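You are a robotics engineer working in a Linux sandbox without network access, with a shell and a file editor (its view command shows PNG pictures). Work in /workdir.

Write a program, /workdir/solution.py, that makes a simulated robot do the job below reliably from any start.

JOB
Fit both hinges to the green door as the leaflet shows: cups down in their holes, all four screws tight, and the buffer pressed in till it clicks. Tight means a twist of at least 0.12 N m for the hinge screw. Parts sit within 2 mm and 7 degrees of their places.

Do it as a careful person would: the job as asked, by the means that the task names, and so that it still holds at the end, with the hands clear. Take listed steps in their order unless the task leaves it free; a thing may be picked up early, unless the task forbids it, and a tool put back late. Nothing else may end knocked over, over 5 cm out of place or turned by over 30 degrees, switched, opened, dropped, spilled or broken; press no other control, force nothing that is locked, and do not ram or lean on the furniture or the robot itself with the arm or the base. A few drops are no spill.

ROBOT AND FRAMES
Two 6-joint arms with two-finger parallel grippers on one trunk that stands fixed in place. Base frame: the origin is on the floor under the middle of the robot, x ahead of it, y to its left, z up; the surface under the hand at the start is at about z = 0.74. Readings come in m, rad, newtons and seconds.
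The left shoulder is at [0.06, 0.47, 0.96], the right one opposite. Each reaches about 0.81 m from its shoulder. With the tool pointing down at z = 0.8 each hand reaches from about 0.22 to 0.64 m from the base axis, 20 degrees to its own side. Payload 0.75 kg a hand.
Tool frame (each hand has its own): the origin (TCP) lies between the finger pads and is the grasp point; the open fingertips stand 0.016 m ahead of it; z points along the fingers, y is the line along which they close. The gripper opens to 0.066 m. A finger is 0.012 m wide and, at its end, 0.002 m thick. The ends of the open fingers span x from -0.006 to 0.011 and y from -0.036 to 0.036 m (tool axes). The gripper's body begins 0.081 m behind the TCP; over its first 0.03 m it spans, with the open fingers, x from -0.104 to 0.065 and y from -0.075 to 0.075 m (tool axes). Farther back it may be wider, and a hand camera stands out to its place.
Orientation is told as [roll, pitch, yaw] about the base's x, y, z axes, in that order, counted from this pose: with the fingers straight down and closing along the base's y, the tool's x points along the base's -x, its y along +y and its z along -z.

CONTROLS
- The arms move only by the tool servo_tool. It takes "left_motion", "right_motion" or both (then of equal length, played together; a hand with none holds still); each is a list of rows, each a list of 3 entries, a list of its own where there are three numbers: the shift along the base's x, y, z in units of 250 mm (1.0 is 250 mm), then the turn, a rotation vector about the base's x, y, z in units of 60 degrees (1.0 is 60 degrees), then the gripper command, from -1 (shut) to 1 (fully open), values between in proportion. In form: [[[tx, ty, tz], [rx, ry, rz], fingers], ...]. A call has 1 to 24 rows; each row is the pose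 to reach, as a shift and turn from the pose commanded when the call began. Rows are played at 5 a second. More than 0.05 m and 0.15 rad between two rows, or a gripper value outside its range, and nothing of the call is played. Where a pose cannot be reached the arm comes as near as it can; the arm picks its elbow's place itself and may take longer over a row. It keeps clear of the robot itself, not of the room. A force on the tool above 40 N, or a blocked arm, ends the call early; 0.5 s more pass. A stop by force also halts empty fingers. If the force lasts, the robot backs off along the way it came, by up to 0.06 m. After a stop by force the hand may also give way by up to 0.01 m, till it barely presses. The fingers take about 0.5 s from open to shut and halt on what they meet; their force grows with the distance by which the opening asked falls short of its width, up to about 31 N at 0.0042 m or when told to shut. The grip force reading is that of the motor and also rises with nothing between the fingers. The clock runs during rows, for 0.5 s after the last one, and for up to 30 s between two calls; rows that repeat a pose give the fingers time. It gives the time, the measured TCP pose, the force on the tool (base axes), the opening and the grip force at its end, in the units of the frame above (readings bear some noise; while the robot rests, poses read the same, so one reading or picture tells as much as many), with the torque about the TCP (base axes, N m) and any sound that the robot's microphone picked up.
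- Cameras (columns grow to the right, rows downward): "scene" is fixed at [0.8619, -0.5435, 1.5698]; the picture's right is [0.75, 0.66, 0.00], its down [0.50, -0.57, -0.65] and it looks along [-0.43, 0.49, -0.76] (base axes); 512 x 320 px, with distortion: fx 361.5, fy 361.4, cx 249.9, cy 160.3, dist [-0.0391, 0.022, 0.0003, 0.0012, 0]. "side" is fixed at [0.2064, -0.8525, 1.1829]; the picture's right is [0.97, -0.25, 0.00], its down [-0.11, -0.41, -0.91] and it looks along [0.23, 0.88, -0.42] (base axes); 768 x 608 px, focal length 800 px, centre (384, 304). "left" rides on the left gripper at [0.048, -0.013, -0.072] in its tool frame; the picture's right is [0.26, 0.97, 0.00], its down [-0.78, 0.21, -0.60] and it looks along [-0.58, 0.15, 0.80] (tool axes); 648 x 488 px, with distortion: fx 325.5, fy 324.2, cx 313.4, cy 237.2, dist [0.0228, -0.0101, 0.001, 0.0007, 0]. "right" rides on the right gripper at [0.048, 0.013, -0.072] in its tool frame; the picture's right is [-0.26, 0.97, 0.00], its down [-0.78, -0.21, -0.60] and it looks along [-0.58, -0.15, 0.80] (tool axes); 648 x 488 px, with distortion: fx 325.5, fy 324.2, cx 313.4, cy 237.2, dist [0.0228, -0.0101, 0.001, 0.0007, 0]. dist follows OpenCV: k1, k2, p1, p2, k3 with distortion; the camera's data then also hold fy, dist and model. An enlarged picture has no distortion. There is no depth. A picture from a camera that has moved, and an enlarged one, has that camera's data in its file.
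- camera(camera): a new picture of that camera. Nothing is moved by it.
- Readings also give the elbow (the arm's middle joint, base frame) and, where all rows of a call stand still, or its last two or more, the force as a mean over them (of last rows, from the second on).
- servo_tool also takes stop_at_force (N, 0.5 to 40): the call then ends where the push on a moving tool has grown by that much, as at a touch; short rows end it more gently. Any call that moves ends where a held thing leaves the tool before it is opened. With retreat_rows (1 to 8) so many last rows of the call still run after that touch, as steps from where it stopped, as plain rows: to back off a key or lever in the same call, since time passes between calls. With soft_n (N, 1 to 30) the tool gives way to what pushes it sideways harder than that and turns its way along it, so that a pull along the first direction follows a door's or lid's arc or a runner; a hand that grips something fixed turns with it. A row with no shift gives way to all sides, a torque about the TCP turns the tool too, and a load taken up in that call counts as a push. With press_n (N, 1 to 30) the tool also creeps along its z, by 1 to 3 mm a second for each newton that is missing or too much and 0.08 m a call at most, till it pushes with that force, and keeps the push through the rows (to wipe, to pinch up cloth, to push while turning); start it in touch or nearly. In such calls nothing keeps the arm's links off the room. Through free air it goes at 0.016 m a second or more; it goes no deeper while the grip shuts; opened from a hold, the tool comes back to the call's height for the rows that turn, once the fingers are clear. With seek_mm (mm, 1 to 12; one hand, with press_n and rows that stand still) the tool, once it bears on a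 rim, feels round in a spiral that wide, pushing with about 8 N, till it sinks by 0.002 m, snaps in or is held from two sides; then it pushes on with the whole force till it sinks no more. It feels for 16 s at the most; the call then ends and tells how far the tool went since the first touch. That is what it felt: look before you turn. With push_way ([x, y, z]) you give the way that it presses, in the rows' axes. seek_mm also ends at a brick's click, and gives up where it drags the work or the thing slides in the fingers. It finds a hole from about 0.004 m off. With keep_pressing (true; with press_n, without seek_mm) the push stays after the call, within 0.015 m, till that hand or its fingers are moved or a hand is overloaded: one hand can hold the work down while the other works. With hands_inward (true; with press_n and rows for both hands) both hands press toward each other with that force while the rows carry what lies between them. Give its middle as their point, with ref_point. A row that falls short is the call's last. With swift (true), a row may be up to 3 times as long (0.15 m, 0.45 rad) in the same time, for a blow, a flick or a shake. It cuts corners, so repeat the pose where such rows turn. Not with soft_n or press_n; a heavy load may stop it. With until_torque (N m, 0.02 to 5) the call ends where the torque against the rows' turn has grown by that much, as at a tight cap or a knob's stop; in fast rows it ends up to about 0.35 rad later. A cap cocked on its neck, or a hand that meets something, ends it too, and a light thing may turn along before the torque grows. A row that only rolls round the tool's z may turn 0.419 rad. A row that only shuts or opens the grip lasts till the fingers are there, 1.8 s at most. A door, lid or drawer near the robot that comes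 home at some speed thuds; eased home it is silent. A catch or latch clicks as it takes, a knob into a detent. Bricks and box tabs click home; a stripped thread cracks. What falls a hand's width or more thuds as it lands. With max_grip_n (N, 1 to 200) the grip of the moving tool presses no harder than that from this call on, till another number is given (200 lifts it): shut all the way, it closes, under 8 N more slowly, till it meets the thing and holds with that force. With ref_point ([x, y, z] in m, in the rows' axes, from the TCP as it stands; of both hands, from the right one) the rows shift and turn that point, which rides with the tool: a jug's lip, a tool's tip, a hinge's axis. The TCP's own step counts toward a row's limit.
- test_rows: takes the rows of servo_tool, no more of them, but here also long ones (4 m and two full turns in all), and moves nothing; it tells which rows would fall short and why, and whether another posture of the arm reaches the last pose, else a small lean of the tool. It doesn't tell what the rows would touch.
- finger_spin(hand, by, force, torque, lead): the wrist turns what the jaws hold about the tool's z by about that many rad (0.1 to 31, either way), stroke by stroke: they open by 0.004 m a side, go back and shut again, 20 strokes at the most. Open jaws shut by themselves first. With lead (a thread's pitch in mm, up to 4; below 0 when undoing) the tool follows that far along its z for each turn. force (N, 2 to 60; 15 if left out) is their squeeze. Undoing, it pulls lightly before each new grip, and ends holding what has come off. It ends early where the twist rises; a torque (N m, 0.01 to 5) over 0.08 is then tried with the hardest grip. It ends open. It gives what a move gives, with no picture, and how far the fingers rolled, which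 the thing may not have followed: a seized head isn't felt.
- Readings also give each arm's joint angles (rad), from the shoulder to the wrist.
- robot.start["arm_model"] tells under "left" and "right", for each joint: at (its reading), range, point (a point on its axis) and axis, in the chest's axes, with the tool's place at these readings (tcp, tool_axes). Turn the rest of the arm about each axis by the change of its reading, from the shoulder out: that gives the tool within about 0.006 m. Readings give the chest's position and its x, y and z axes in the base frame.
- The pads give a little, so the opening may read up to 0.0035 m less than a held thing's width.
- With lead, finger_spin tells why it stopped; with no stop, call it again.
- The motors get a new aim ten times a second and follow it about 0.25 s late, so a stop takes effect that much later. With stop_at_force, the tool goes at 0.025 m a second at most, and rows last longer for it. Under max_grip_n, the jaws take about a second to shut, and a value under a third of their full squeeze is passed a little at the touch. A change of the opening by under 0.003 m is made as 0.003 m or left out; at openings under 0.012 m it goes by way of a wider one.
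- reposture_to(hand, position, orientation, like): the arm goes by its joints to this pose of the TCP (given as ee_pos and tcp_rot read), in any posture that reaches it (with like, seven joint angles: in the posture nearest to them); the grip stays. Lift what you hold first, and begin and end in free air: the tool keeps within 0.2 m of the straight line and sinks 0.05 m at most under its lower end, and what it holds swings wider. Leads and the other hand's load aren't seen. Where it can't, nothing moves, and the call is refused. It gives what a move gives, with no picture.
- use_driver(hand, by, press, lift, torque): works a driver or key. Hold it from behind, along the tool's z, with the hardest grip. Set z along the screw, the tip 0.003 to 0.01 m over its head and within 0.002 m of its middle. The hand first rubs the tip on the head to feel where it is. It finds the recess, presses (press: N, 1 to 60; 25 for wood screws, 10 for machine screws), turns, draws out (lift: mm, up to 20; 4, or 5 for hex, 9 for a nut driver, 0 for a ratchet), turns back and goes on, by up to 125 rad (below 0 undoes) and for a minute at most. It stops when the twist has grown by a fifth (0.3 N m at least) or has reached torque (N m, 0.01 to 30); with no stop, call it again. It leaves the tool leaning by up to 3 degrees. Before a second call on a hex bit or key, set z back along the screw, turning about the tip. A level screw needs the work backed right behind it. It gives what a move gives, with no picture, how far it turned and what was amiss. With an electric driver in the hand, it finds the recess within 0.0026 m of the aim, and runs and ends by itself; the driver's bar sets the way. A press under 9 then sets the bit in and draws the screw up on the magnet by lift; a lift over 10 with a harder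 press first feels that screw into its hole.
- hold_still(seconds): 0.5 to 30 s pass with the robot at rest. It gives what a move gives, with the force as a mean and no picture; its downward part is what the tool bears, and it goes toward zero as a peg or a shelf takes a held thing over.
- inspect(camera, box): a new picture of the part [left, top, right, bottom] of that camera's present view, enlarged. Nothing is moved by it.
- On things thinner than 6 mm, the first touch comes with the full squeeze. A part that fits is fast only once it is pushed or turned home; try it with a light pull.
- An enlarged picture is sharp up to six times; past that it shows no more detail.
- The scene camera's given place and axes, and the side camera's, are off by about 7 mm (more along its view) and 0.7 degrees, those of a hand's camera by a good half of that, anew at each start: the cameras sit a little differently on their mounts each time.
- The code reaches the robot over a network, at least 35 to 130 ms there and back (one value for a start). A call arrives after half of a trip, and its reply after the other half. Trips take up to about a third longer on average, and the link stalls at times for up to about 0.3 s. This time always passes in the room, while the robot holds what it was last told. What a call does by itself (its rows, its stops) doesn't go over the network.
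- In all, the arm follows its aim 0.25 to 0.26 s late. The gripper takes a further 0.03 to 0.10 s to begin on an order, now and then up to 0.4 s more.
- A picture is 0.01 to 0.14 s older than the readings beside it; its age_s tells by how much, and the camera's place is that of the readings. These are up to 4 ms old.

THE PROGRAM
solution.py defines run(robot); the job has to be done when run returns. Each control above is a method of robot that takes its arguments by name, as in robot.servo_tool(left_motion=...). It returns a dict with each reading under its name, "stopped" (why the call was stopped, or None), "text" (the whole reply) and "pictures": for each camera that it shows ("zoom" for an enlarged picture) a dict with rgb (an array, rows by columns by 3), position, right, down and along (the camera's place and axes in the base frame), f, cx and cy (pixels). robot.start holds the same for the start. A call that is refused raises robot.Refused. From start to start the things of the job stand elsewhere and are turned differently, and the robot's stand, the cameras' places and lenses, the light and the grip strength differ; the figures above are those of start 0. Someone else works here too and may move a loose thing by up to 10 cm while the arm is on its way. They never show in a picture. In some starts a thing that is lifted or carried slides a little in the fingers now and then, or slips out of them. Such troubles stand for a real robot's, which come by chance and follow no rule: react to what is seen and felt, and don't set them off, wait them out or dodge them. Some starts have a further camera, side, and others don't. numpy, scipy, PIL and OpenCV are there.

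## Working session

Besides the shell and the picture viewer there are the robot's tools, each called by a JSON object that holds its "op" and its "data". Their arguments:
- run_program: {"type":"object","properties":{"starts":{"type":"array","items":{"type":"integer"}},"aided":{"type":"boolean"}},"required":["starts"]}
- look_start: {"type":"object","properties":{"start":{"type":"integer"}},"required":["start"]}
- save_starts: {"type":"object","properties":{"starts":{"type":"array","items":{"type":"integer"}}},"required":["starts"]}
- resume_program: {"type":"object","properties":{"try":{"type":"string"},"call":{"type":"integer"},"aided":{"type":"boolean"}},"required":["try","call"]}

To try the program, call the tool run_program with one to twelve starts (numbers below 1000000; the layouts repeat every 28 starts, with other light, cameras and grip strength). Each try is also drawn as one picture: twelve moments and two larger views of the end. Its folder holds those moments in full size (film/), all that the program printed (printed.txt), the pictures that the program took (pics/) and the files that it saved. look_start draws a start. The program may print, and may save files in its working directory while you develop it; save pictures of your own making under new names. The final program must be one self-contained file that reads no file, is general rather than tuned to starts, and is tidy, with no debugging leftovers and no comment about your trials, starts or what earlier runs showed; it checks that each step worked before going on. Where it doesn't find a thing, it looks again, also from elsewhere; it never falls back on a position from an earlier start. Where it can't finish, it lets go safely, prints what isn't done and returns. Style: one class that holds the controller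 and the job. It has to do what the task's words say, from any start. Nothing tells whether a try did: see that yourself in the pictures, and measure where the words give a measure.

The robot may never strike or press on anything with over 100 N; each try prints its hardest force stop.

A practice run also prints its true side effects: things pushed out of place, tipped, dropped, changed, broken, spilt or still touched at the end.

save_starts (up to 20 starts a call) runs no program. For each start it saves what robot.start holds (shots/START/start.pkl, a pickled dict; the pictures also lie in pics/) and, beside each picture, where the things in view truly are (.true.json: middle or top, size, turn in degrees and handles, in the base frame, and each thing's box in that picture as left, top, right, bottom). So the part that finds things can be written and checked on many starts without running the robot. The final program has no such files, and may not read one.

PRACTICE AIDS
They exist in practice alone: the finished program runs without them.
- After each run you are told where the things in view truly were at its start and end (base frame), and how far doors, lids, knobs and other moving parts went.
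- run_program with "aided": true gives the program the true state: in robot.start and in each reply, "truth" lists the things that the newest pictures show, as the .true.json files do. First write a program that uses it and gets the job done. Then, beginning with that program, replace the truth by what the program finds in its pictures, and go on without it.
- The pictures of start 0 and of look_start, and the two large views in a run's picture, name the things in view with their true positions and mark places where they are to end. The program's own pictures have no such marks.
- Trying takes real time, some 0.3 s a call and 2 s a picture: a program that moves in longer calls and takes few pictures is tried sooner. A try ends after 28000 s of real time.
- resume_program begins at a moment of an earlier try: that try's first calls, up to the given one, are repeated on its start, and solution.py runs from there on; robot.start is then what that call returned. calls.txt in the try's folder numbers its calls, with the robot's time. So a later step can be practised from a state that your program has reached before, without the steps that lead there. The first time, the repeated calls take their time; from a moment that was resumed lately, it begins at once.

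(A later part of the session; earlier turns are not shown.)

```bash
cd /workdir; cat src/a_geometry.py src/b_shapes.py
```

```text
"""Fit two concealed hinges, their four screws and a buffer to the green door.

The hand cameras find everything by matching shapes, and the door serves as the target on
which both arms are calibrated.  Whatever one grip cannot bring to its place is laid down on
the door and taken again, by either arm.  Screws are stood in their pilot holes with the
fingers and run in with the electric driver, which starts when it is pushed.

Poses are 4 x 4 matrices in the base frame, lengths are in metres, shapes are drawn in mm.
"""
from collections import Counter
from contextlib import suppress
from types import SimpleNamespace as Record

import cv2
import numpy as np
from numpy.linalg import inv, norm
from scipy.ndimage import distance_transform_edt, minimum_filter1d
from scipy.optimize import least_squares
from scipy.spatial import ConvexHull
from scipy.spatial.transform import Rotation

MM, DEG = 1e-3, np.pi / 180
UP = np.array([0.0, 0.0, 1.0])
TABLE = 0.74


# ---------------------------------------------------------------------------------- geometry

def shift(*offset):
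    pose = np.eye(4)
    pose[:3, 3] = np.hstack(offset)
    return pose


def turn(*vector):
    pose = np.eye(4)
    pose[:3, :3] = cv2.Rodrigues(np.hstack(vector).astype(float))[0]
    return pose


def rx(angle):
    return turn(angle, 0, 0)


def ry(angle):
    return turn(0, angle, 0)


def rz(angle):
    return turn(0, 0, angle)


def twist(x):
    """Pose from a rotation vector and a shift."""
    return shift(x[3:]) @ turn(x[:3])


def untwist(pose):
    return np.r_[Rotation.from_matrix(pose[:3, :3]).as_rotvec(), pose[:3, 3]]


def carry(pose, points):
    return np.asarray(points, float) @ pose[:3, :3].T + pose[:3, 3]


def offset(a, b, point=(0, 0, 0)):
    """Shift of a riding point, then turn, in base axes, that lead from pose a to pose b."""
    return np.r_[carry(b, point) - carry(a, point), untwist(b @ inv(a))[:3]]


def heading(pose):
    return np.arctan2(pose[1, 0], pose[0, 0])


def circle(count):
    return np.arange(count) * 2 * np.pi / count


def box_distance(points, pose, half):
    d = abs((points - pose[:3, 3]) @ pose[:3, :3]) - half
    return norm(np.maximum(d, 0), axis=-1) + np.minimum(d.max(-1), 0)


# -------------------------------------------------------------------------------------- arms

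SIDES = {"left": 1, "right": -1}
SHOULDER = np.array([0.06, 0.47, 0.96])
ELBOW, FOREARM, HAND = np.array([0.05955, 0.0, 0.3]), 0.3, 0.1997
ELBOW_SET = np.arctan2(ELBOW[0], ELBOW[2])
LOWEST = np.array([-3.054, -1.815, 0.035, -3.054, -1.8326, -3.054])
HIGHEST = np.array([3.054, 1.2217, 3.1067, 3.054, 2.199, 3.054])
JOINT_AXES = (2, 1, 1, 2, 1, 2)
MASSES = ((0.8, (0.02, 0, 0.2)), (0.32, (0, 0, 0.1)), (0.41, (0, 0, 0.05)),
          (0.12, (0, 0, 0.05)), (0.6, (-0.015, 0, -0.095)))
GIVE = np.array([3, 3.05, 2.8, 5, 5, 5]) * 1e-3          # rad per N m at each joint
PARKED = np.array([0.1, -0.9, 2.3, 0.0, 1.3, 0.0])
DOWN = ry(np.pi)                                         # the tool with its fingers down
CAMERA = {"left": twist([-0.5439, -0.4187, 1.2643, 0.04828, -0.01277, -0.07266]),
          "right": twist([-0.4485, -0.5827, 1.7593, 0.04824, 0.01277, -0.07203])}
OPEN, PAD = 0.066, 0.0035                                # widest opening; pads' middle in x
BODY = [(shift(-0.03, 0, 0.805), np.array([0.22, 0.66, 0.035]))] + [
    (shift(0.06, y, 0.9), np.array([0.08, 0.08, 0.1])) for y in (-0.47, 0.47)]


def senses(side):
    return np.array([-side, 1, 1, -side, 1, -side])


def frames(side, joints):
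    """Poses of the six links for any stack of joint angles; the last one is the tool."""
    angles = np.asarray(joints) * senses(side)
    origins = (SHOULDER * [1, side, 1], 0 * UP, ELBOW, 0.2 * UP, 0.1 * UP, HAND * UP)
    pose, poses = np.eye(4), []
    for j, (axis, origin) in enumerate(zip(JOINT_AXES, origins)):
        link = np.tile(shift(origin), angles.shape[:-1] + (1, 1))
        a, b = (axis + 1) % 3, (axis + 2) % 3
        link[..., a, a] = link[..., b, b] = np.cos(angles[..., j])
        link[..., b, a] = np.sin(angles[..., j])
        link[..., a, b] = -link[..., b, a]
        pose = pose @ link
        poses.append(pose)
    return poses


def forward(side, joints):
    return frames(side, joints)[-1]


def jacobian(side, joints, point=(0, 0, 0), link=5):
    poses = np.array(frames(side, joints))
    axes = poses[range(6), :3, JOINT_AXES] * senses(side)[:, None]
    axes[link + 1:] = 0
    return np.hstack([np.cross(axes, carry(poses[link], point) - poses[:, :3, 3]), axes]).T


def gravity(side, joints, load):
    """Torque of the arm's own weight and its load about each joint."""
    masses = [*enumerate(MASSES, 1), (5, (load, (0, 0, 0)))]
    return sum(-9.81 * m * jacobian(side, joints, at, link)[2] for link, (m, at) in masses)


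def nearest(side, tool, joints):
    """Joint angles for a tool pose close to the given ones."""
    for _ in range(6):
        jac = jacobian(side, joints)
        error = offset(forward(side, joints), tool)
        joints = joints + np.linalg.solve(jac.T @ jac + 1e-6 * np.eye(6), jac.T @ error)
    return joints


def inverse(side, tools):
    """Both wrist postures for a stack of tool poses, and how awkward each one is."""
    x, y, z = np.moveaxis(tools[..., :3, 3] - HAND * tools[..., :3, 2] - SHOULDER * [1, side, 1], -1, 0)
    upper, waist = norm(ELBOW), np.arctan2(y, x)
    bend = np.arccos(np.clip((x * x + y * y + z * z - upper ** 2 - FOREARM ** 2) / (2 * upper * FOREARM), -1, 1))
    lift = np.arctan2(np.hypot(x, y), z) - np.arctan2(FOREARM * np.sin(bend), upper + FOREARM * np.cos(bend))
    c, s, cp, sp = np.cos(waist), np.sin(waist), np.cos(lift + bend), np.sin(lift + bend)
    forearm = np.stack([c * cp, s * cp, -sp, -s, c, 0 * c, c * sp, s * sp, cp], -1).reshape(x.shape + (3, 3))
    m = forearm @ tools[..., :3, :3]
    joints = np.array([np.stack([waist, lift - ELBOW_SET, bend + ELBOW_SET,
                                 np.arctan2(k * m[..., 1, 2], k * m[..., 0, 2]),
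                                 k * np.arccos(np.clip(m[..., 2, 2], -1, 1)),
                                 np.arctan2(k * m[..., 2, 1], -k * m[..., 2, 0])], -1)
                       for k in (1, -1)]) * senses(side)
    room = (np.minimum(joints - LOWEST, HIGHEST - joints) + [0, 0.1, 1, 0, 0, 0]).min(-1)
    strain = (shortfall(bend, 1.0, 0.4) * 2 + shortfall(np.pi - bend, 0.9, 0.5)
              + shortfall(room, 0.4, 0.14) + shortfall(abs(joints[..., 4]), 0.5, 0.22))
    return joints, strain


def shortfall(value, easy, least):
    """Cost that is zero above easy, one at least and infinite below it."""
    return np.where(value < least, np.inf, (np.maximum(easy - value, 0) / (easy - least)) ** 2)


def hand_balls(opening):
    """Spheres (x, y, z, radius) in the tool frame that cover the fingers, gripper and camera."""
    balls = [[tip + (root - tip) * f, s * (opening / 2 + 0.001 + 0.016 * f), 0.015 - 0.069 * f, 0.0002 + 0.0145 * f]
             for s in (1, -1) for tip, root in ((-0.001, -0.02), (0.008, 0.021))
             for f in (0, 0.07, 0.15, 0.25, 0.38, 0.52, 0.68, 0.85, 1)]
    balls += [[x, s * (opening / 2 + 0.017), -0.069, 0.019] for x in (-0.01, 0.01) for s in (1, -1)]
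    balls += [[x, y, -0.09, 0.023] for x in (-0.007, 0.007) for y in np.linspace(-0.064, 0.064, 8)]
    balls += [[0.052, y, -0.086, 0.021] for y in (-0.013, 0.013)]
    balls += [[x, y, z, 0.024] for x, z in ((-0.098, -0.117), (-0.076, -0.128), (-0.052, -0.128))
              for y in (-0.01, 0.01)]
    return np.array(balls + [[-0.008, 0, -0.118, 0.035], [0, 0, -0.155, 0.037], [0, 0, -0.195, 0.039]])


def spread(poses, balls):
    return balls[:, :3] @ np.swapaxes(poses[..., :3, :3], -1, -2) + poses[..., None, :3, 3]


def clearance(side, joints, balls, boxes):
    """Least distance of hand and forearm from the table and the boxes, for each posture."""
    poses = frames(side, joints)
    forearm = np.array([[0, 0, z, 0.036] for z in np.arange(0.04, 0.29, 0.04)])
    points = np.concatenate([spread(poses[5], balls), spread(poses[2], forearm)], -2)
    radii = np.r_[balls[:, 3], forearm[:, 3]]
    distance = points[..., 2] - TABLE
    for pose, half in BODY + boxes:
        close = ((points - pose[:3, 3]) ** 2).sum(-1) < (norm(half) + 0.08) ** 2
        distance[close] = np.minimum(distance[close], box_distance(points[close], pose, half))
    return (distance - radii).min(-1)


def between(a, b, step):
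    """Postures on the way from a to b; while the wrist is nearly straight, only its pitch moves."""
    pitch = np.linspace(a[4], b[4], 100)
    progress = np.r_[0, np.cumsum(np.clip(abs(pitch[1:]) - 0.11, 1e-4, 0.15))]
    path = a + np.outer(progress / progress[-1], b - a)
    path[:, 4] = pitch
    length = np.r_[0, np.cumsum(abs(np.diff(path, axis=0)).max(1) + 1e-9)]
    marks = np.linspace(0, length[-1], int(length[-1] / step) + 2)[1:]
    return np.array([np.interp(marks, length, angles) for angles in path.T]).T


def paced(side, corners, balls, room):
    """Postures, one a row, along a path: slow where there is little room, and resting at its corners."""
    rows = []
    for a, b in zip(corners, corners[1:]):
        path = np.vstack([a, between(a, b, 0.01)])
        sweeps = norm(np.diff(spread(forward(side, path), balls), axis=0), axis=2).max(1)
        allowed = np.clip(0.6 * minimum_filter1d(room(path[1:]), 15), 0.015, 0.07)
        times = np.cumsum(np.maximum(sweeps / allowed, abs(np.diff(path, axis=0)).max(1) / 0.09))
        rows += [*path[1 + np.searchsorted(times, np.arange(1, times[-1]))], b, b]
    return rows[:-1]


def route(start, goal, room, rng, margin=0.03):
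    """Corners of a free path in joint space, found with two random trees, or None."""
    ends = np.array([start, goal])
    tight = room(ends) - 0.002

    def free(a, b):
        joints = between(a, b, 0.02)
        needed = (tight + 0.09 * abs(joints[:, None] - ends).max(2)).min(1)
        return (room(joints) > np.minimum(needed, margin)).all()

    def branch(tree, i):
        return [] if i < 0 else branch(tree, tree[i][1]) + [tree[i][0]]

    if free(start, goal):
        return [start, goal]
    trees = [[(start, -1)], [(goal, -1)]]
    for count in range(1200):
        scatter = rng.normal(0, 0.15 + count / 1000, 6) * [0.5, 1, 1, 1, 1, 1] - [0, 0.15, 0.1, 0, 0, 0]
        new = np.clip(start + (goal - start) * rng.random() + scatter, LOWEST + 0.15, HIGHEST - 0.15)
        new[2] = np.clip(new[2], 0.6, 2.75)
        for second, tree in enumerate(trees[::1 - 2 * (count % 2)]):
            i = np.argmin(norm([node - new for node, _ in tree], axis=1))
            step = new - tree[i][0]
            new = new if second else tree[i][0] + step * min(1, 0.6 / abs(step).max())
            new[4] = np.copysign(max(abs(new[4]), 0.3), new[4])
            if not free(tree[i][0], new):
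                break
            tree.append((new, i))
        else:
            path = branch(trees[0], len(trees[0]) - 1) + branch(trees[1], len(trees[1]) - 1)[-2::-1]
            corners = [0]
            while corners[-1] < len(path) - 1:
                i = corners[-1]
                corners.append(next(j for j in range(len(path) - 1, i, -1) if j == i + 1 or free(path[i], path[j])))
            return [path[i] for i in corners]
    return None


# ------------------------------------------------------------------------------------ shapes

def lathe(*profile, at=(0, 0), sides=24):
    """Corners of a body turned about z from (radius, height) pairs."""
    return MM * np.array([[at[0] + r * np.cos(a), at[1] + r * np.sin(a), z]
                          for r, z in profile for a in circle(sides)])


def cuboid(xs, ys, zs, rounding=0.0):
    corners = np.array([[x, y, z] for x in xs for y in ys for z in zs], float)
    bulge = np.vstack([np.eye(3), (1 - np.eye(3)) * 0.707]) - 1
    points = corners[:, None] + np.sign(corners - corners.mean(0))[:, None] * rounding * bulge
    return MM * np.unique(points.reshape(-1, 3), axis=0)


def pinches(frames, leans, width, opening, depth, flips=(1, -1), cost=0.0, fine=True, slant=0.0):
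    """Grips across each frame's y, the fingers leaning from its -z toward its x.

    With flip 1 the camera rides on the side of the frame's z, with -1 on the other.  Only fine
    grips serve to put a thing in its final place; the camera has to see that place past the thing.
    """
    point = np.array([PAD, 0, depth * MM])
    return [Record(tool=frame @ ry(-lean * DEG) @ DOWN @ rz(np.pi * (flip * (lean or 1) > 0)) @ shift(-point),
                   point=point, span=width * MM, opening=opening * MM, cost=cost + slant * abs(lean),
                   fine=fine and (flip > 0 or abs(lean) < 50 or norm(frame[:3, 3]) < 0.02))
            for frame in frames for lean in leans for flip in flips]


def any_way(middle, rest, width, opening, depth):
    """Rough grips from all sides on a small thing that lies on its side; slanted ones cost more."""
    return [grip for angle in circle(16) for grip in
            pinches([shift(0, 0, middle * MM) @ inv(rest) @ rz(angle)], (0, 20, 40, 55), width, opening, depth,
                    cost=0.8 + 1.2 * np.sin(2 * angle) ** 2 + 0.5 * np.sin(angle) ** 2, fine=False)]


def touches(opening):
    """Tool poses that rest the lowest edge of the fingertips on the origin."""
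    ends = np.array([[x, side * (opening / 2 + 0.001), 0.016] for x in (-0.0015, 0.009) for side in (1, -1)])
    result = []
    for lean in both_ways(8, 16, 24, 32, 40) + [0]:
        for azimuth in circle(16):
            tool = rz(azimuth) @ ry(lean * DEG) @ DOWN
            heights = carry(tool, ends)[:, 2]
            point = ends[heights < heights.min() + 0.001].mean(0)
            result.append(Record(tool=tool @ shift(-point), point=point, cost=abs(lean) / 60))
    return result


def shape(name, look, parts, marks=(), spacing=1.5 * MM, middle=None, flat=False, **more):
    """A rigid thing made of convex parts, with outlines (marks) drawn on its faces.

    Its edges are kept as points with their direction and the normals of the two faces there.
    """
    rows, planes = [], []

    def add(a, b, first, second, outward, sharp):
        count = max(1, round(norm(b - a) / spacing))
        along = (b - a) / norm(b - a)
        outward = outward - along * (outward @ along)
        rows.extend(np.r_[a + (b - a) * (i + 0.5) / count, along, first, second, outward / norm(outward), sharp]
                    for i in range(count))

    for part in parts:
        hull = ConvexHull(part)
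        planes.append(np.unique(hull.equations.round(6), axis=0))
        for i, (corners, neighbours) in enumerate(zip(hull.simplices, hull.neighbors)):
            for k, j in enumerate(neighbours):
                first, second = hull.equations[[i, j], :3]
                a, b = part[np.delete(corners, k)]
                if j > i and first @ second < 0.9999:
                    add(a, b, first, second, a - part.mean(0), look != "brass" and first @ second < 0.5)
    for outline, normal in marks:
        for a, b in zip(outline, np.roll(outline, -1, 0)):
            add(a, b, normal, normal, outline.mean(0) - a, True)
    rows, corners = np.array(rows), np.vstack(parts)
    far = ((rows[:, :3] - rows[:, :3].mean(0)) ** 2).sum(1)
    hull = [rows[0, :3]]
    for _ in range(40):
        hull.append(rows[norm(rows[:, None, :3] - hull, axis=2).min(1).argmax(), :3])
    return Record(name=name, look=look, flat=flat, spacing=spacing, parts=parts, marks=list(marks), planes=planes, corners=corners, hull=np.array(hull),
                  points=rows[:, :3], along=rows[:, 3:6], first=rows[:, 6:9], second=rows[:, 9:12],
                  outward=rows[:, 12:15], sharp=rows[:, 15] > 0, weights=0.5 + 0.5 * far / far.mean(),
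                  middle=np.array(middle) * MM if middle else (corners.min(0) + corners.max(0)) / 2,
                  size=norm(np.ptp(corners, axis=0)),
                  boxes=[(shift((p.min(0) + p.max(0)) / 2), np.ptp(p, axis=0) / 2) for p in parts], **more)


def resting(kind, attitude, x, y, level):
    """Pose of a thing turned as given, its middle over x, y and its lowest point on a level."""
    middle = carry(attitude, kind.middle)
    return shift(x - middle[0], y - middle[1], level - carry(attitude, kind.corners)[:, 2].min()) @ attitude


def attitudes(*angles):
    """Attitudes from a tilt and a roll about the thing's own z, in degrees."""
    return [ry(tilt * DEG) @ rz(roll * DEG) for tilt, roll in angles]


def both_ways(*leans):
    return [sense * lean for lean in leans for sense in (1, -1)]


BOARD = 0.018                                             # thickness of the door and the flat blocks
CUPS = [shift(0.107, y, 0) for y in (-0.1148, 0.1148)]    # in the door's frame: x to its hinge edge
EYES = [np.array([-0.0095, y, 0]) for y in (-0.024, 0.024)]   # screw holes in the hinge's frame
CUP_DEPTH, CUP_RADIUS = 0.0115, 0.0177
PILOTS = [cup @ shift(eye) for cup in CUPS for eye in EYES]
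BUFFER_HOLE = shift(-0.105, 0, 0)
RECESS = np.array([0, 0, 0.015])                          # where the bit's tip bears in a screw
TIGHT, HOME = -0.0115, -0.0095                            # depth of the tips of a tight screw and the pressed buffer
BUFFER_TOP = np.array([0, 0, 0.02])
REACH = 0.685                                             # of a cup from the nearer shoulder, seen from above

DOOR = shape(
    "door", "green", [cuboid((-130, 130), (-198.5, 198.5), (-18, 0))],
    [(lathe((17.7, 0), sides=48) + cup[:3, 3], UP) for cup in CUPS]
    + [(lathe((2.6, 0), sides=12) + carry(cup, eye), UP) for cup in CUPS for eye in EYES]
    + [(lathe((4, 0), sides=16) + BUFFER_HOLE[:3, 3], UP)], spacing=2.5 * MM, flat=True, wells=[cup[:3, 3] for cup in CUPS])

HINGE = shape(
    "hinge", "any",
    [cuboid((11, 25.7), (-8.5, 8.5), (16.1, 74), 2.2),
     carry(shift(0.006, 0, 0) @ ry(20 * DEG), cuboid((-3.5, 3.5), (-6.8, 6.8), (0, 24))),
     lathe((15.6, -11.5), (17.1, -10), (17.1, 0), sides=32), lathe((20.2, 0), (20.2, 1.5), sides=32),
     cuboid((-18.1, -0.8), (17, 32.8), (0, 1.5)), cuboid((-18.1, -0.8), (-32.8, -17), (0, 1.5)),
     cuboid((-18.1, -13.8), (-17, 17), (0, 1.5))],
    [(lathe((3.5, 1.5), sides=16) + eye, UP) for eye in EYES] + [(lathe((14.3, 1.5), sides=32), UP)]
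    + [(carry(shift(0.011, 0, z) @ ry(90 * DEG), lathe((3.4, 0), sides=16)), np.array([-1.0, 0, 0])) for z in (0.0378, 0.058)],
    rests=attitudes((0, 0), (90, 0), (90, 47), (90, -47), (114, 180)), places={0: 1.5, 1: 0},
    leanings=attitudes(*((13, roll) for roll in range(0, 360, 60)), (60, 0), (75, 0), (70, 47), (70, -47), (109, 90), (109, -90)),
    spins=both_ways(0, 12), round=False, mass=0.08, lift=0.035, back=0.05, wobble=0.07, reach=1.3, least=0.38,
    grips=pinches([shift(0.0184, 0, 0.058)], range(-85, 86, 10), 17, 44, 7)
    + pinches([shift(0.0184, 0, 0.058)], [*range(-145, -34, 10), *range(35, 106, 10)], 17, 44, 12, cost=0.3)
    + pinches([shift(0.0184, 0, 0.062) @ rz(90 * DEG)], range(-85, 86, 10), 17, 44, 7, cost=0.4)
    + pinches([shift(0.0184, 0, 0.058) @ rz(roll * DEG) for roll in (43, -43)], range(35, 116, 10), 19, 44, 11, fine=False)
    + pinches([shift(0, 0, -0.005) @ rx(90 * DEG) @ ry(90 * DEG)], range(80, 281, 20), 13, 32, 23, cost=1.2, fine=False)
    + pinches([shift(0, 0, -0.007) @ rz(roll * DEG) for roll in (0, 43, -43)], both_ways(115, 135, 155), 34, 52, 10, cost=1.5, fine=False)
    + pinches([shift(0.0184, 0, 0.036) @ rz(roll * DEG) for roll in (0, 43, -43)], (55, 75, 90), 19, 36, 11, cost=0.7, fine=False))

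SCREW = shape(
    "screw", "brass", [lathe((5.5, 13), (5.5, 15.8), (4.3, 17)), lathe((2.2, 0), (2.9, 0.9), (2.9, 13))],
    spacing=0.7 * MM, rests=[ry(76.7 * DEG), ry(np.pi)], places={0: 0}, spins=range(0, 360, 15), round=True, mass=0,
    leanings=[np.eye(4)], mouth=0.0011, wobble=0.2, reach=0.6, least=0.45, lift=0.025, back=0.035,
    grips=pinches([shift(0, 0, 0.0145)], range(32, 73, 5), 10, 24, 13, (-1,), -0.6, slant=0.02)
    + pinches([shift(0, 0, 0.0145) @ rx(skew * DEG) for skew in both_ways(14)], range(32, 73, 5), 10, 24, 13, (-1,), 0.2, slant=0.02)
    + any_way(9, ry(76.7 * DEG), 12.5, 27, 13.5) + pinches([shift(0, 0, 0.0135)], (125, 140), 10, 24, 13, fine=False))

BUFFER = shape(
    "buffer", "white", [lathe((8, 9.5), (8, 16.5), (5.8, 20)), lathe((3, 0), (4, 2), (4, 9.5))],
    spacing=0.9 * MM, rests=[ry(90 * DEG), ry(np.pi)], places={0: 0}, spins=range(0, 360, 15), round=True, mass=0,
    leanings=[np.eye(4)], mouth=-0.0004, wobble=0.2, reach=0.6, least=0.45, lift=0.025, back=0.035,
    grips=pinches([shift(0, 0, 0.014)], range(35, 81, 5), 14, 28, 12, (-1,), -0.6, slant=0.02)
    + any_way(11, ry(90 * DEG), 15, 30, 12) + pinches([shift(0, 0, 0.014)], (125, 140), 14, 28, 12, fine=False))

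DRIVER = shape(
    "driver", "any",
    [cuboid((-21, 21), (-21, 21), (112.3, 220.4), 5.5), lathe((7.5, 86), (15, 100), (15, 112.3)),
     cuboid((-31.3, 21), (-3.7, 3.7), (98, 106)), lathe((0.8, 0), (3.1, 6), (3.1, 86), sides=12)],
    [(MM * np.array([[-13.5, y, 125.4], [13.5, y, 125.4], [13.5, y, 190.5], [-13.5, y, 190.5]]),
      np.array([0, y / 21, 0])) for y in (-21, 21)],
    spacing=2 * MM, middle=(0, 0, 150), rests=[ry(90 * DEG), rx(90 * DEG), rx(-90 * DEG)], places={0: 0}, spins=both_ways(0, 12, 24), round=False, mass=0.37,
    leanings=[], wobble=0.09, reach=2, least=0.42, lift=0.03, back=0.05,
    grips=[grip for spin, cost in ((0, 0), (90, 0.5)) for flip in (1, -1) for lean in (55, 65, 75, 85, 95, 110, 125) for grip in
           pinches([shift(0, 0, 0.15) @ rz(spin * DEG)], both_ways(lean), 42, 66, 6, (flip,), cost + max(85 - lean, 0) / 25)])

HANDLE = lathe(*((17, z) for z in range(114, 220, 20)), sides=8)          # points within the driver's handle
BIT = shape("bit", "any", DRIVER.parts, spacing=0.8 * MM, flat=True)      # for close views of the driver's front
BLOCK_ALONE = shape("block", "any", [cuboid((-35, 35), (-137, 53), (-6, 64))], [(lathe((5, 64)), UP)], spacing=2 * MM)
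TOOL_BLOCK = shape("tool block", "tan", BLOCK_ALONE.parts + [lathe((16, 64), (16, 190), at=(0, -84), sides=8)], spacing=1)
HINGE_BLOCK = shape("hinge block", "tan", [cuboid((-100, 100), (-55, 55), (0, 18))], spacing=4 * MM, flat=True, wells=[(-0.05, 0, 0), (0.05, 0, 0)])
SCREW_BLOCK = shape("screw block", "tan", [cuboid((-70, 70), (-45, 45), (0, 18))], spacing=4 * MM, flat=True, wells=[])
LEAFLET = shape("leaflet", "white", [carry(ry(-61 * DEG), cuboid((0, 305), (-204, 204), (-4, 0))),
                                     cuboid((0, 170), (-204, 204), (0, 3))], spacing=6 * MM)
LEAFLET.boxes[0] = ry(-61 * DEG) @ shift(0.152, 0, -0.03), np.array([0.155, 0.205, 0.032])
TRIES = 7                                                 # for each step of the job
DRAW = 0.09                                               # lift that frees the driver from its block and the hinges
REGRIP = 2.5                                              # cost of laying a thing down and taking it again
SURVEY = ((0.5, 0.0, -45, 15, 0), (0.62, 0.15, -30, 20, 1.5), (0.68, 0.38, -10, 20, -1.5), (0.45, 0.5, 20, 5, 0),
          (0.42, 0.22, -45, 5, 2.3))                      # for the left arm: x, y, azimuth, tilt, wrist roll
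CLOSER = ((0.08, 0.1, 50, 0), (0.05, 0, 45, 2.4), (-0.06, 0.08, 30, -2.4))     # on the door: x, y, tilt, wrist roll
SPOTS = [(x, y) for x in (-0.09, -0.04, 0.02) for y in (-0.16, -0.11, -0.06, 0, 0.05, 0.11, 0.16)
         if norm([x + 0.105, y]) > 0.04 and (x < -0.05 or y > -0.08)]     # on the door, clear of holes and label


def search(*radii):
    """Sideways offsets at which to feel for a hole: its middle a few times, then rings round it."""
    return [0 * UP] * 4 + [carry(rz(angle), [far, 0, 0]) for i, far in enumerate(radii) for angle in circle(6 + 4 * i)]


def overreach(door):
    """By how much a cup lies beyond the easy reach of the nearer arm."""
    cups = (door @ CUPS)[:, :2, 3]
    return norm(abs(cups) - SHOULDER[:2], axis=1).max() - REACH


def unseen(height):
    """Stands in for all that has not been seen yet, up to a height over the table."""
    return new(shape("unseen", "any", [cuboid((350, 1300), (-900, 900), (0, height / MM))], spacing=1), shift(0, 0, TABLE))


def new(kind, pose):
    """A thing; seat is its place in the door's frame once it is fitted."""
    return Record(kind=kind, pose=pose, seat=None, fast=False, lost=False, misses=0, failed=[], score=0)


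def canonical(kind, pose):
    """A round thing's pose, rolled so that its x points down as far as it can."""
    return pose @ rz(np.arctan2(-pose[2, 1], -pose[2, 0])) if kind.round else pose


def at_rest(kind, pose):
    """The pose turned exactly to the usual way of resting that it is close to, or None."""
    pose = canonical(kind, pose)
    middle = carry(pose, kind.middle)
    for rest in kind.rests:
        tilt = np.cross(pose[:3, :3] @ rest[2, :3], UP)
        if norm(tilt) < kind.wobble and pose[2, :3] @ rest[2, :3] > 0:
            return shift(middle) @ turn(tilt) @ shift(-middle) @ pose
    return None


def rolled(pose, degrees=range(0, 360, 15)):
    return np.array([pose @ rz(angle * DEG) for angle in degrees])


def stances(thing):
    """Poses in which a thing may be gripped: one that stands turns into the closing fingers."""
    pose = canonical(thing.kind, thing.pose)
    spins = np.array(thing.kind.spins if abs(pose[2, 2]) > 0.95 else [0])
    return rolled(pose, spins), (not thing.kind.round) * abs(spins) / 15


def runs(kind, tools, lift):
    """For each tool pose at a thing: that pose, the pose drawn back, and the pose lifted."""
    return np.stack([shift(0, 0, 0.004) @ tools, shift(0, 0, 0.004) @ tools @ shift(0, 0, -kind.back),
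                     shift(0, 0, lift) @ tools], -3)
```

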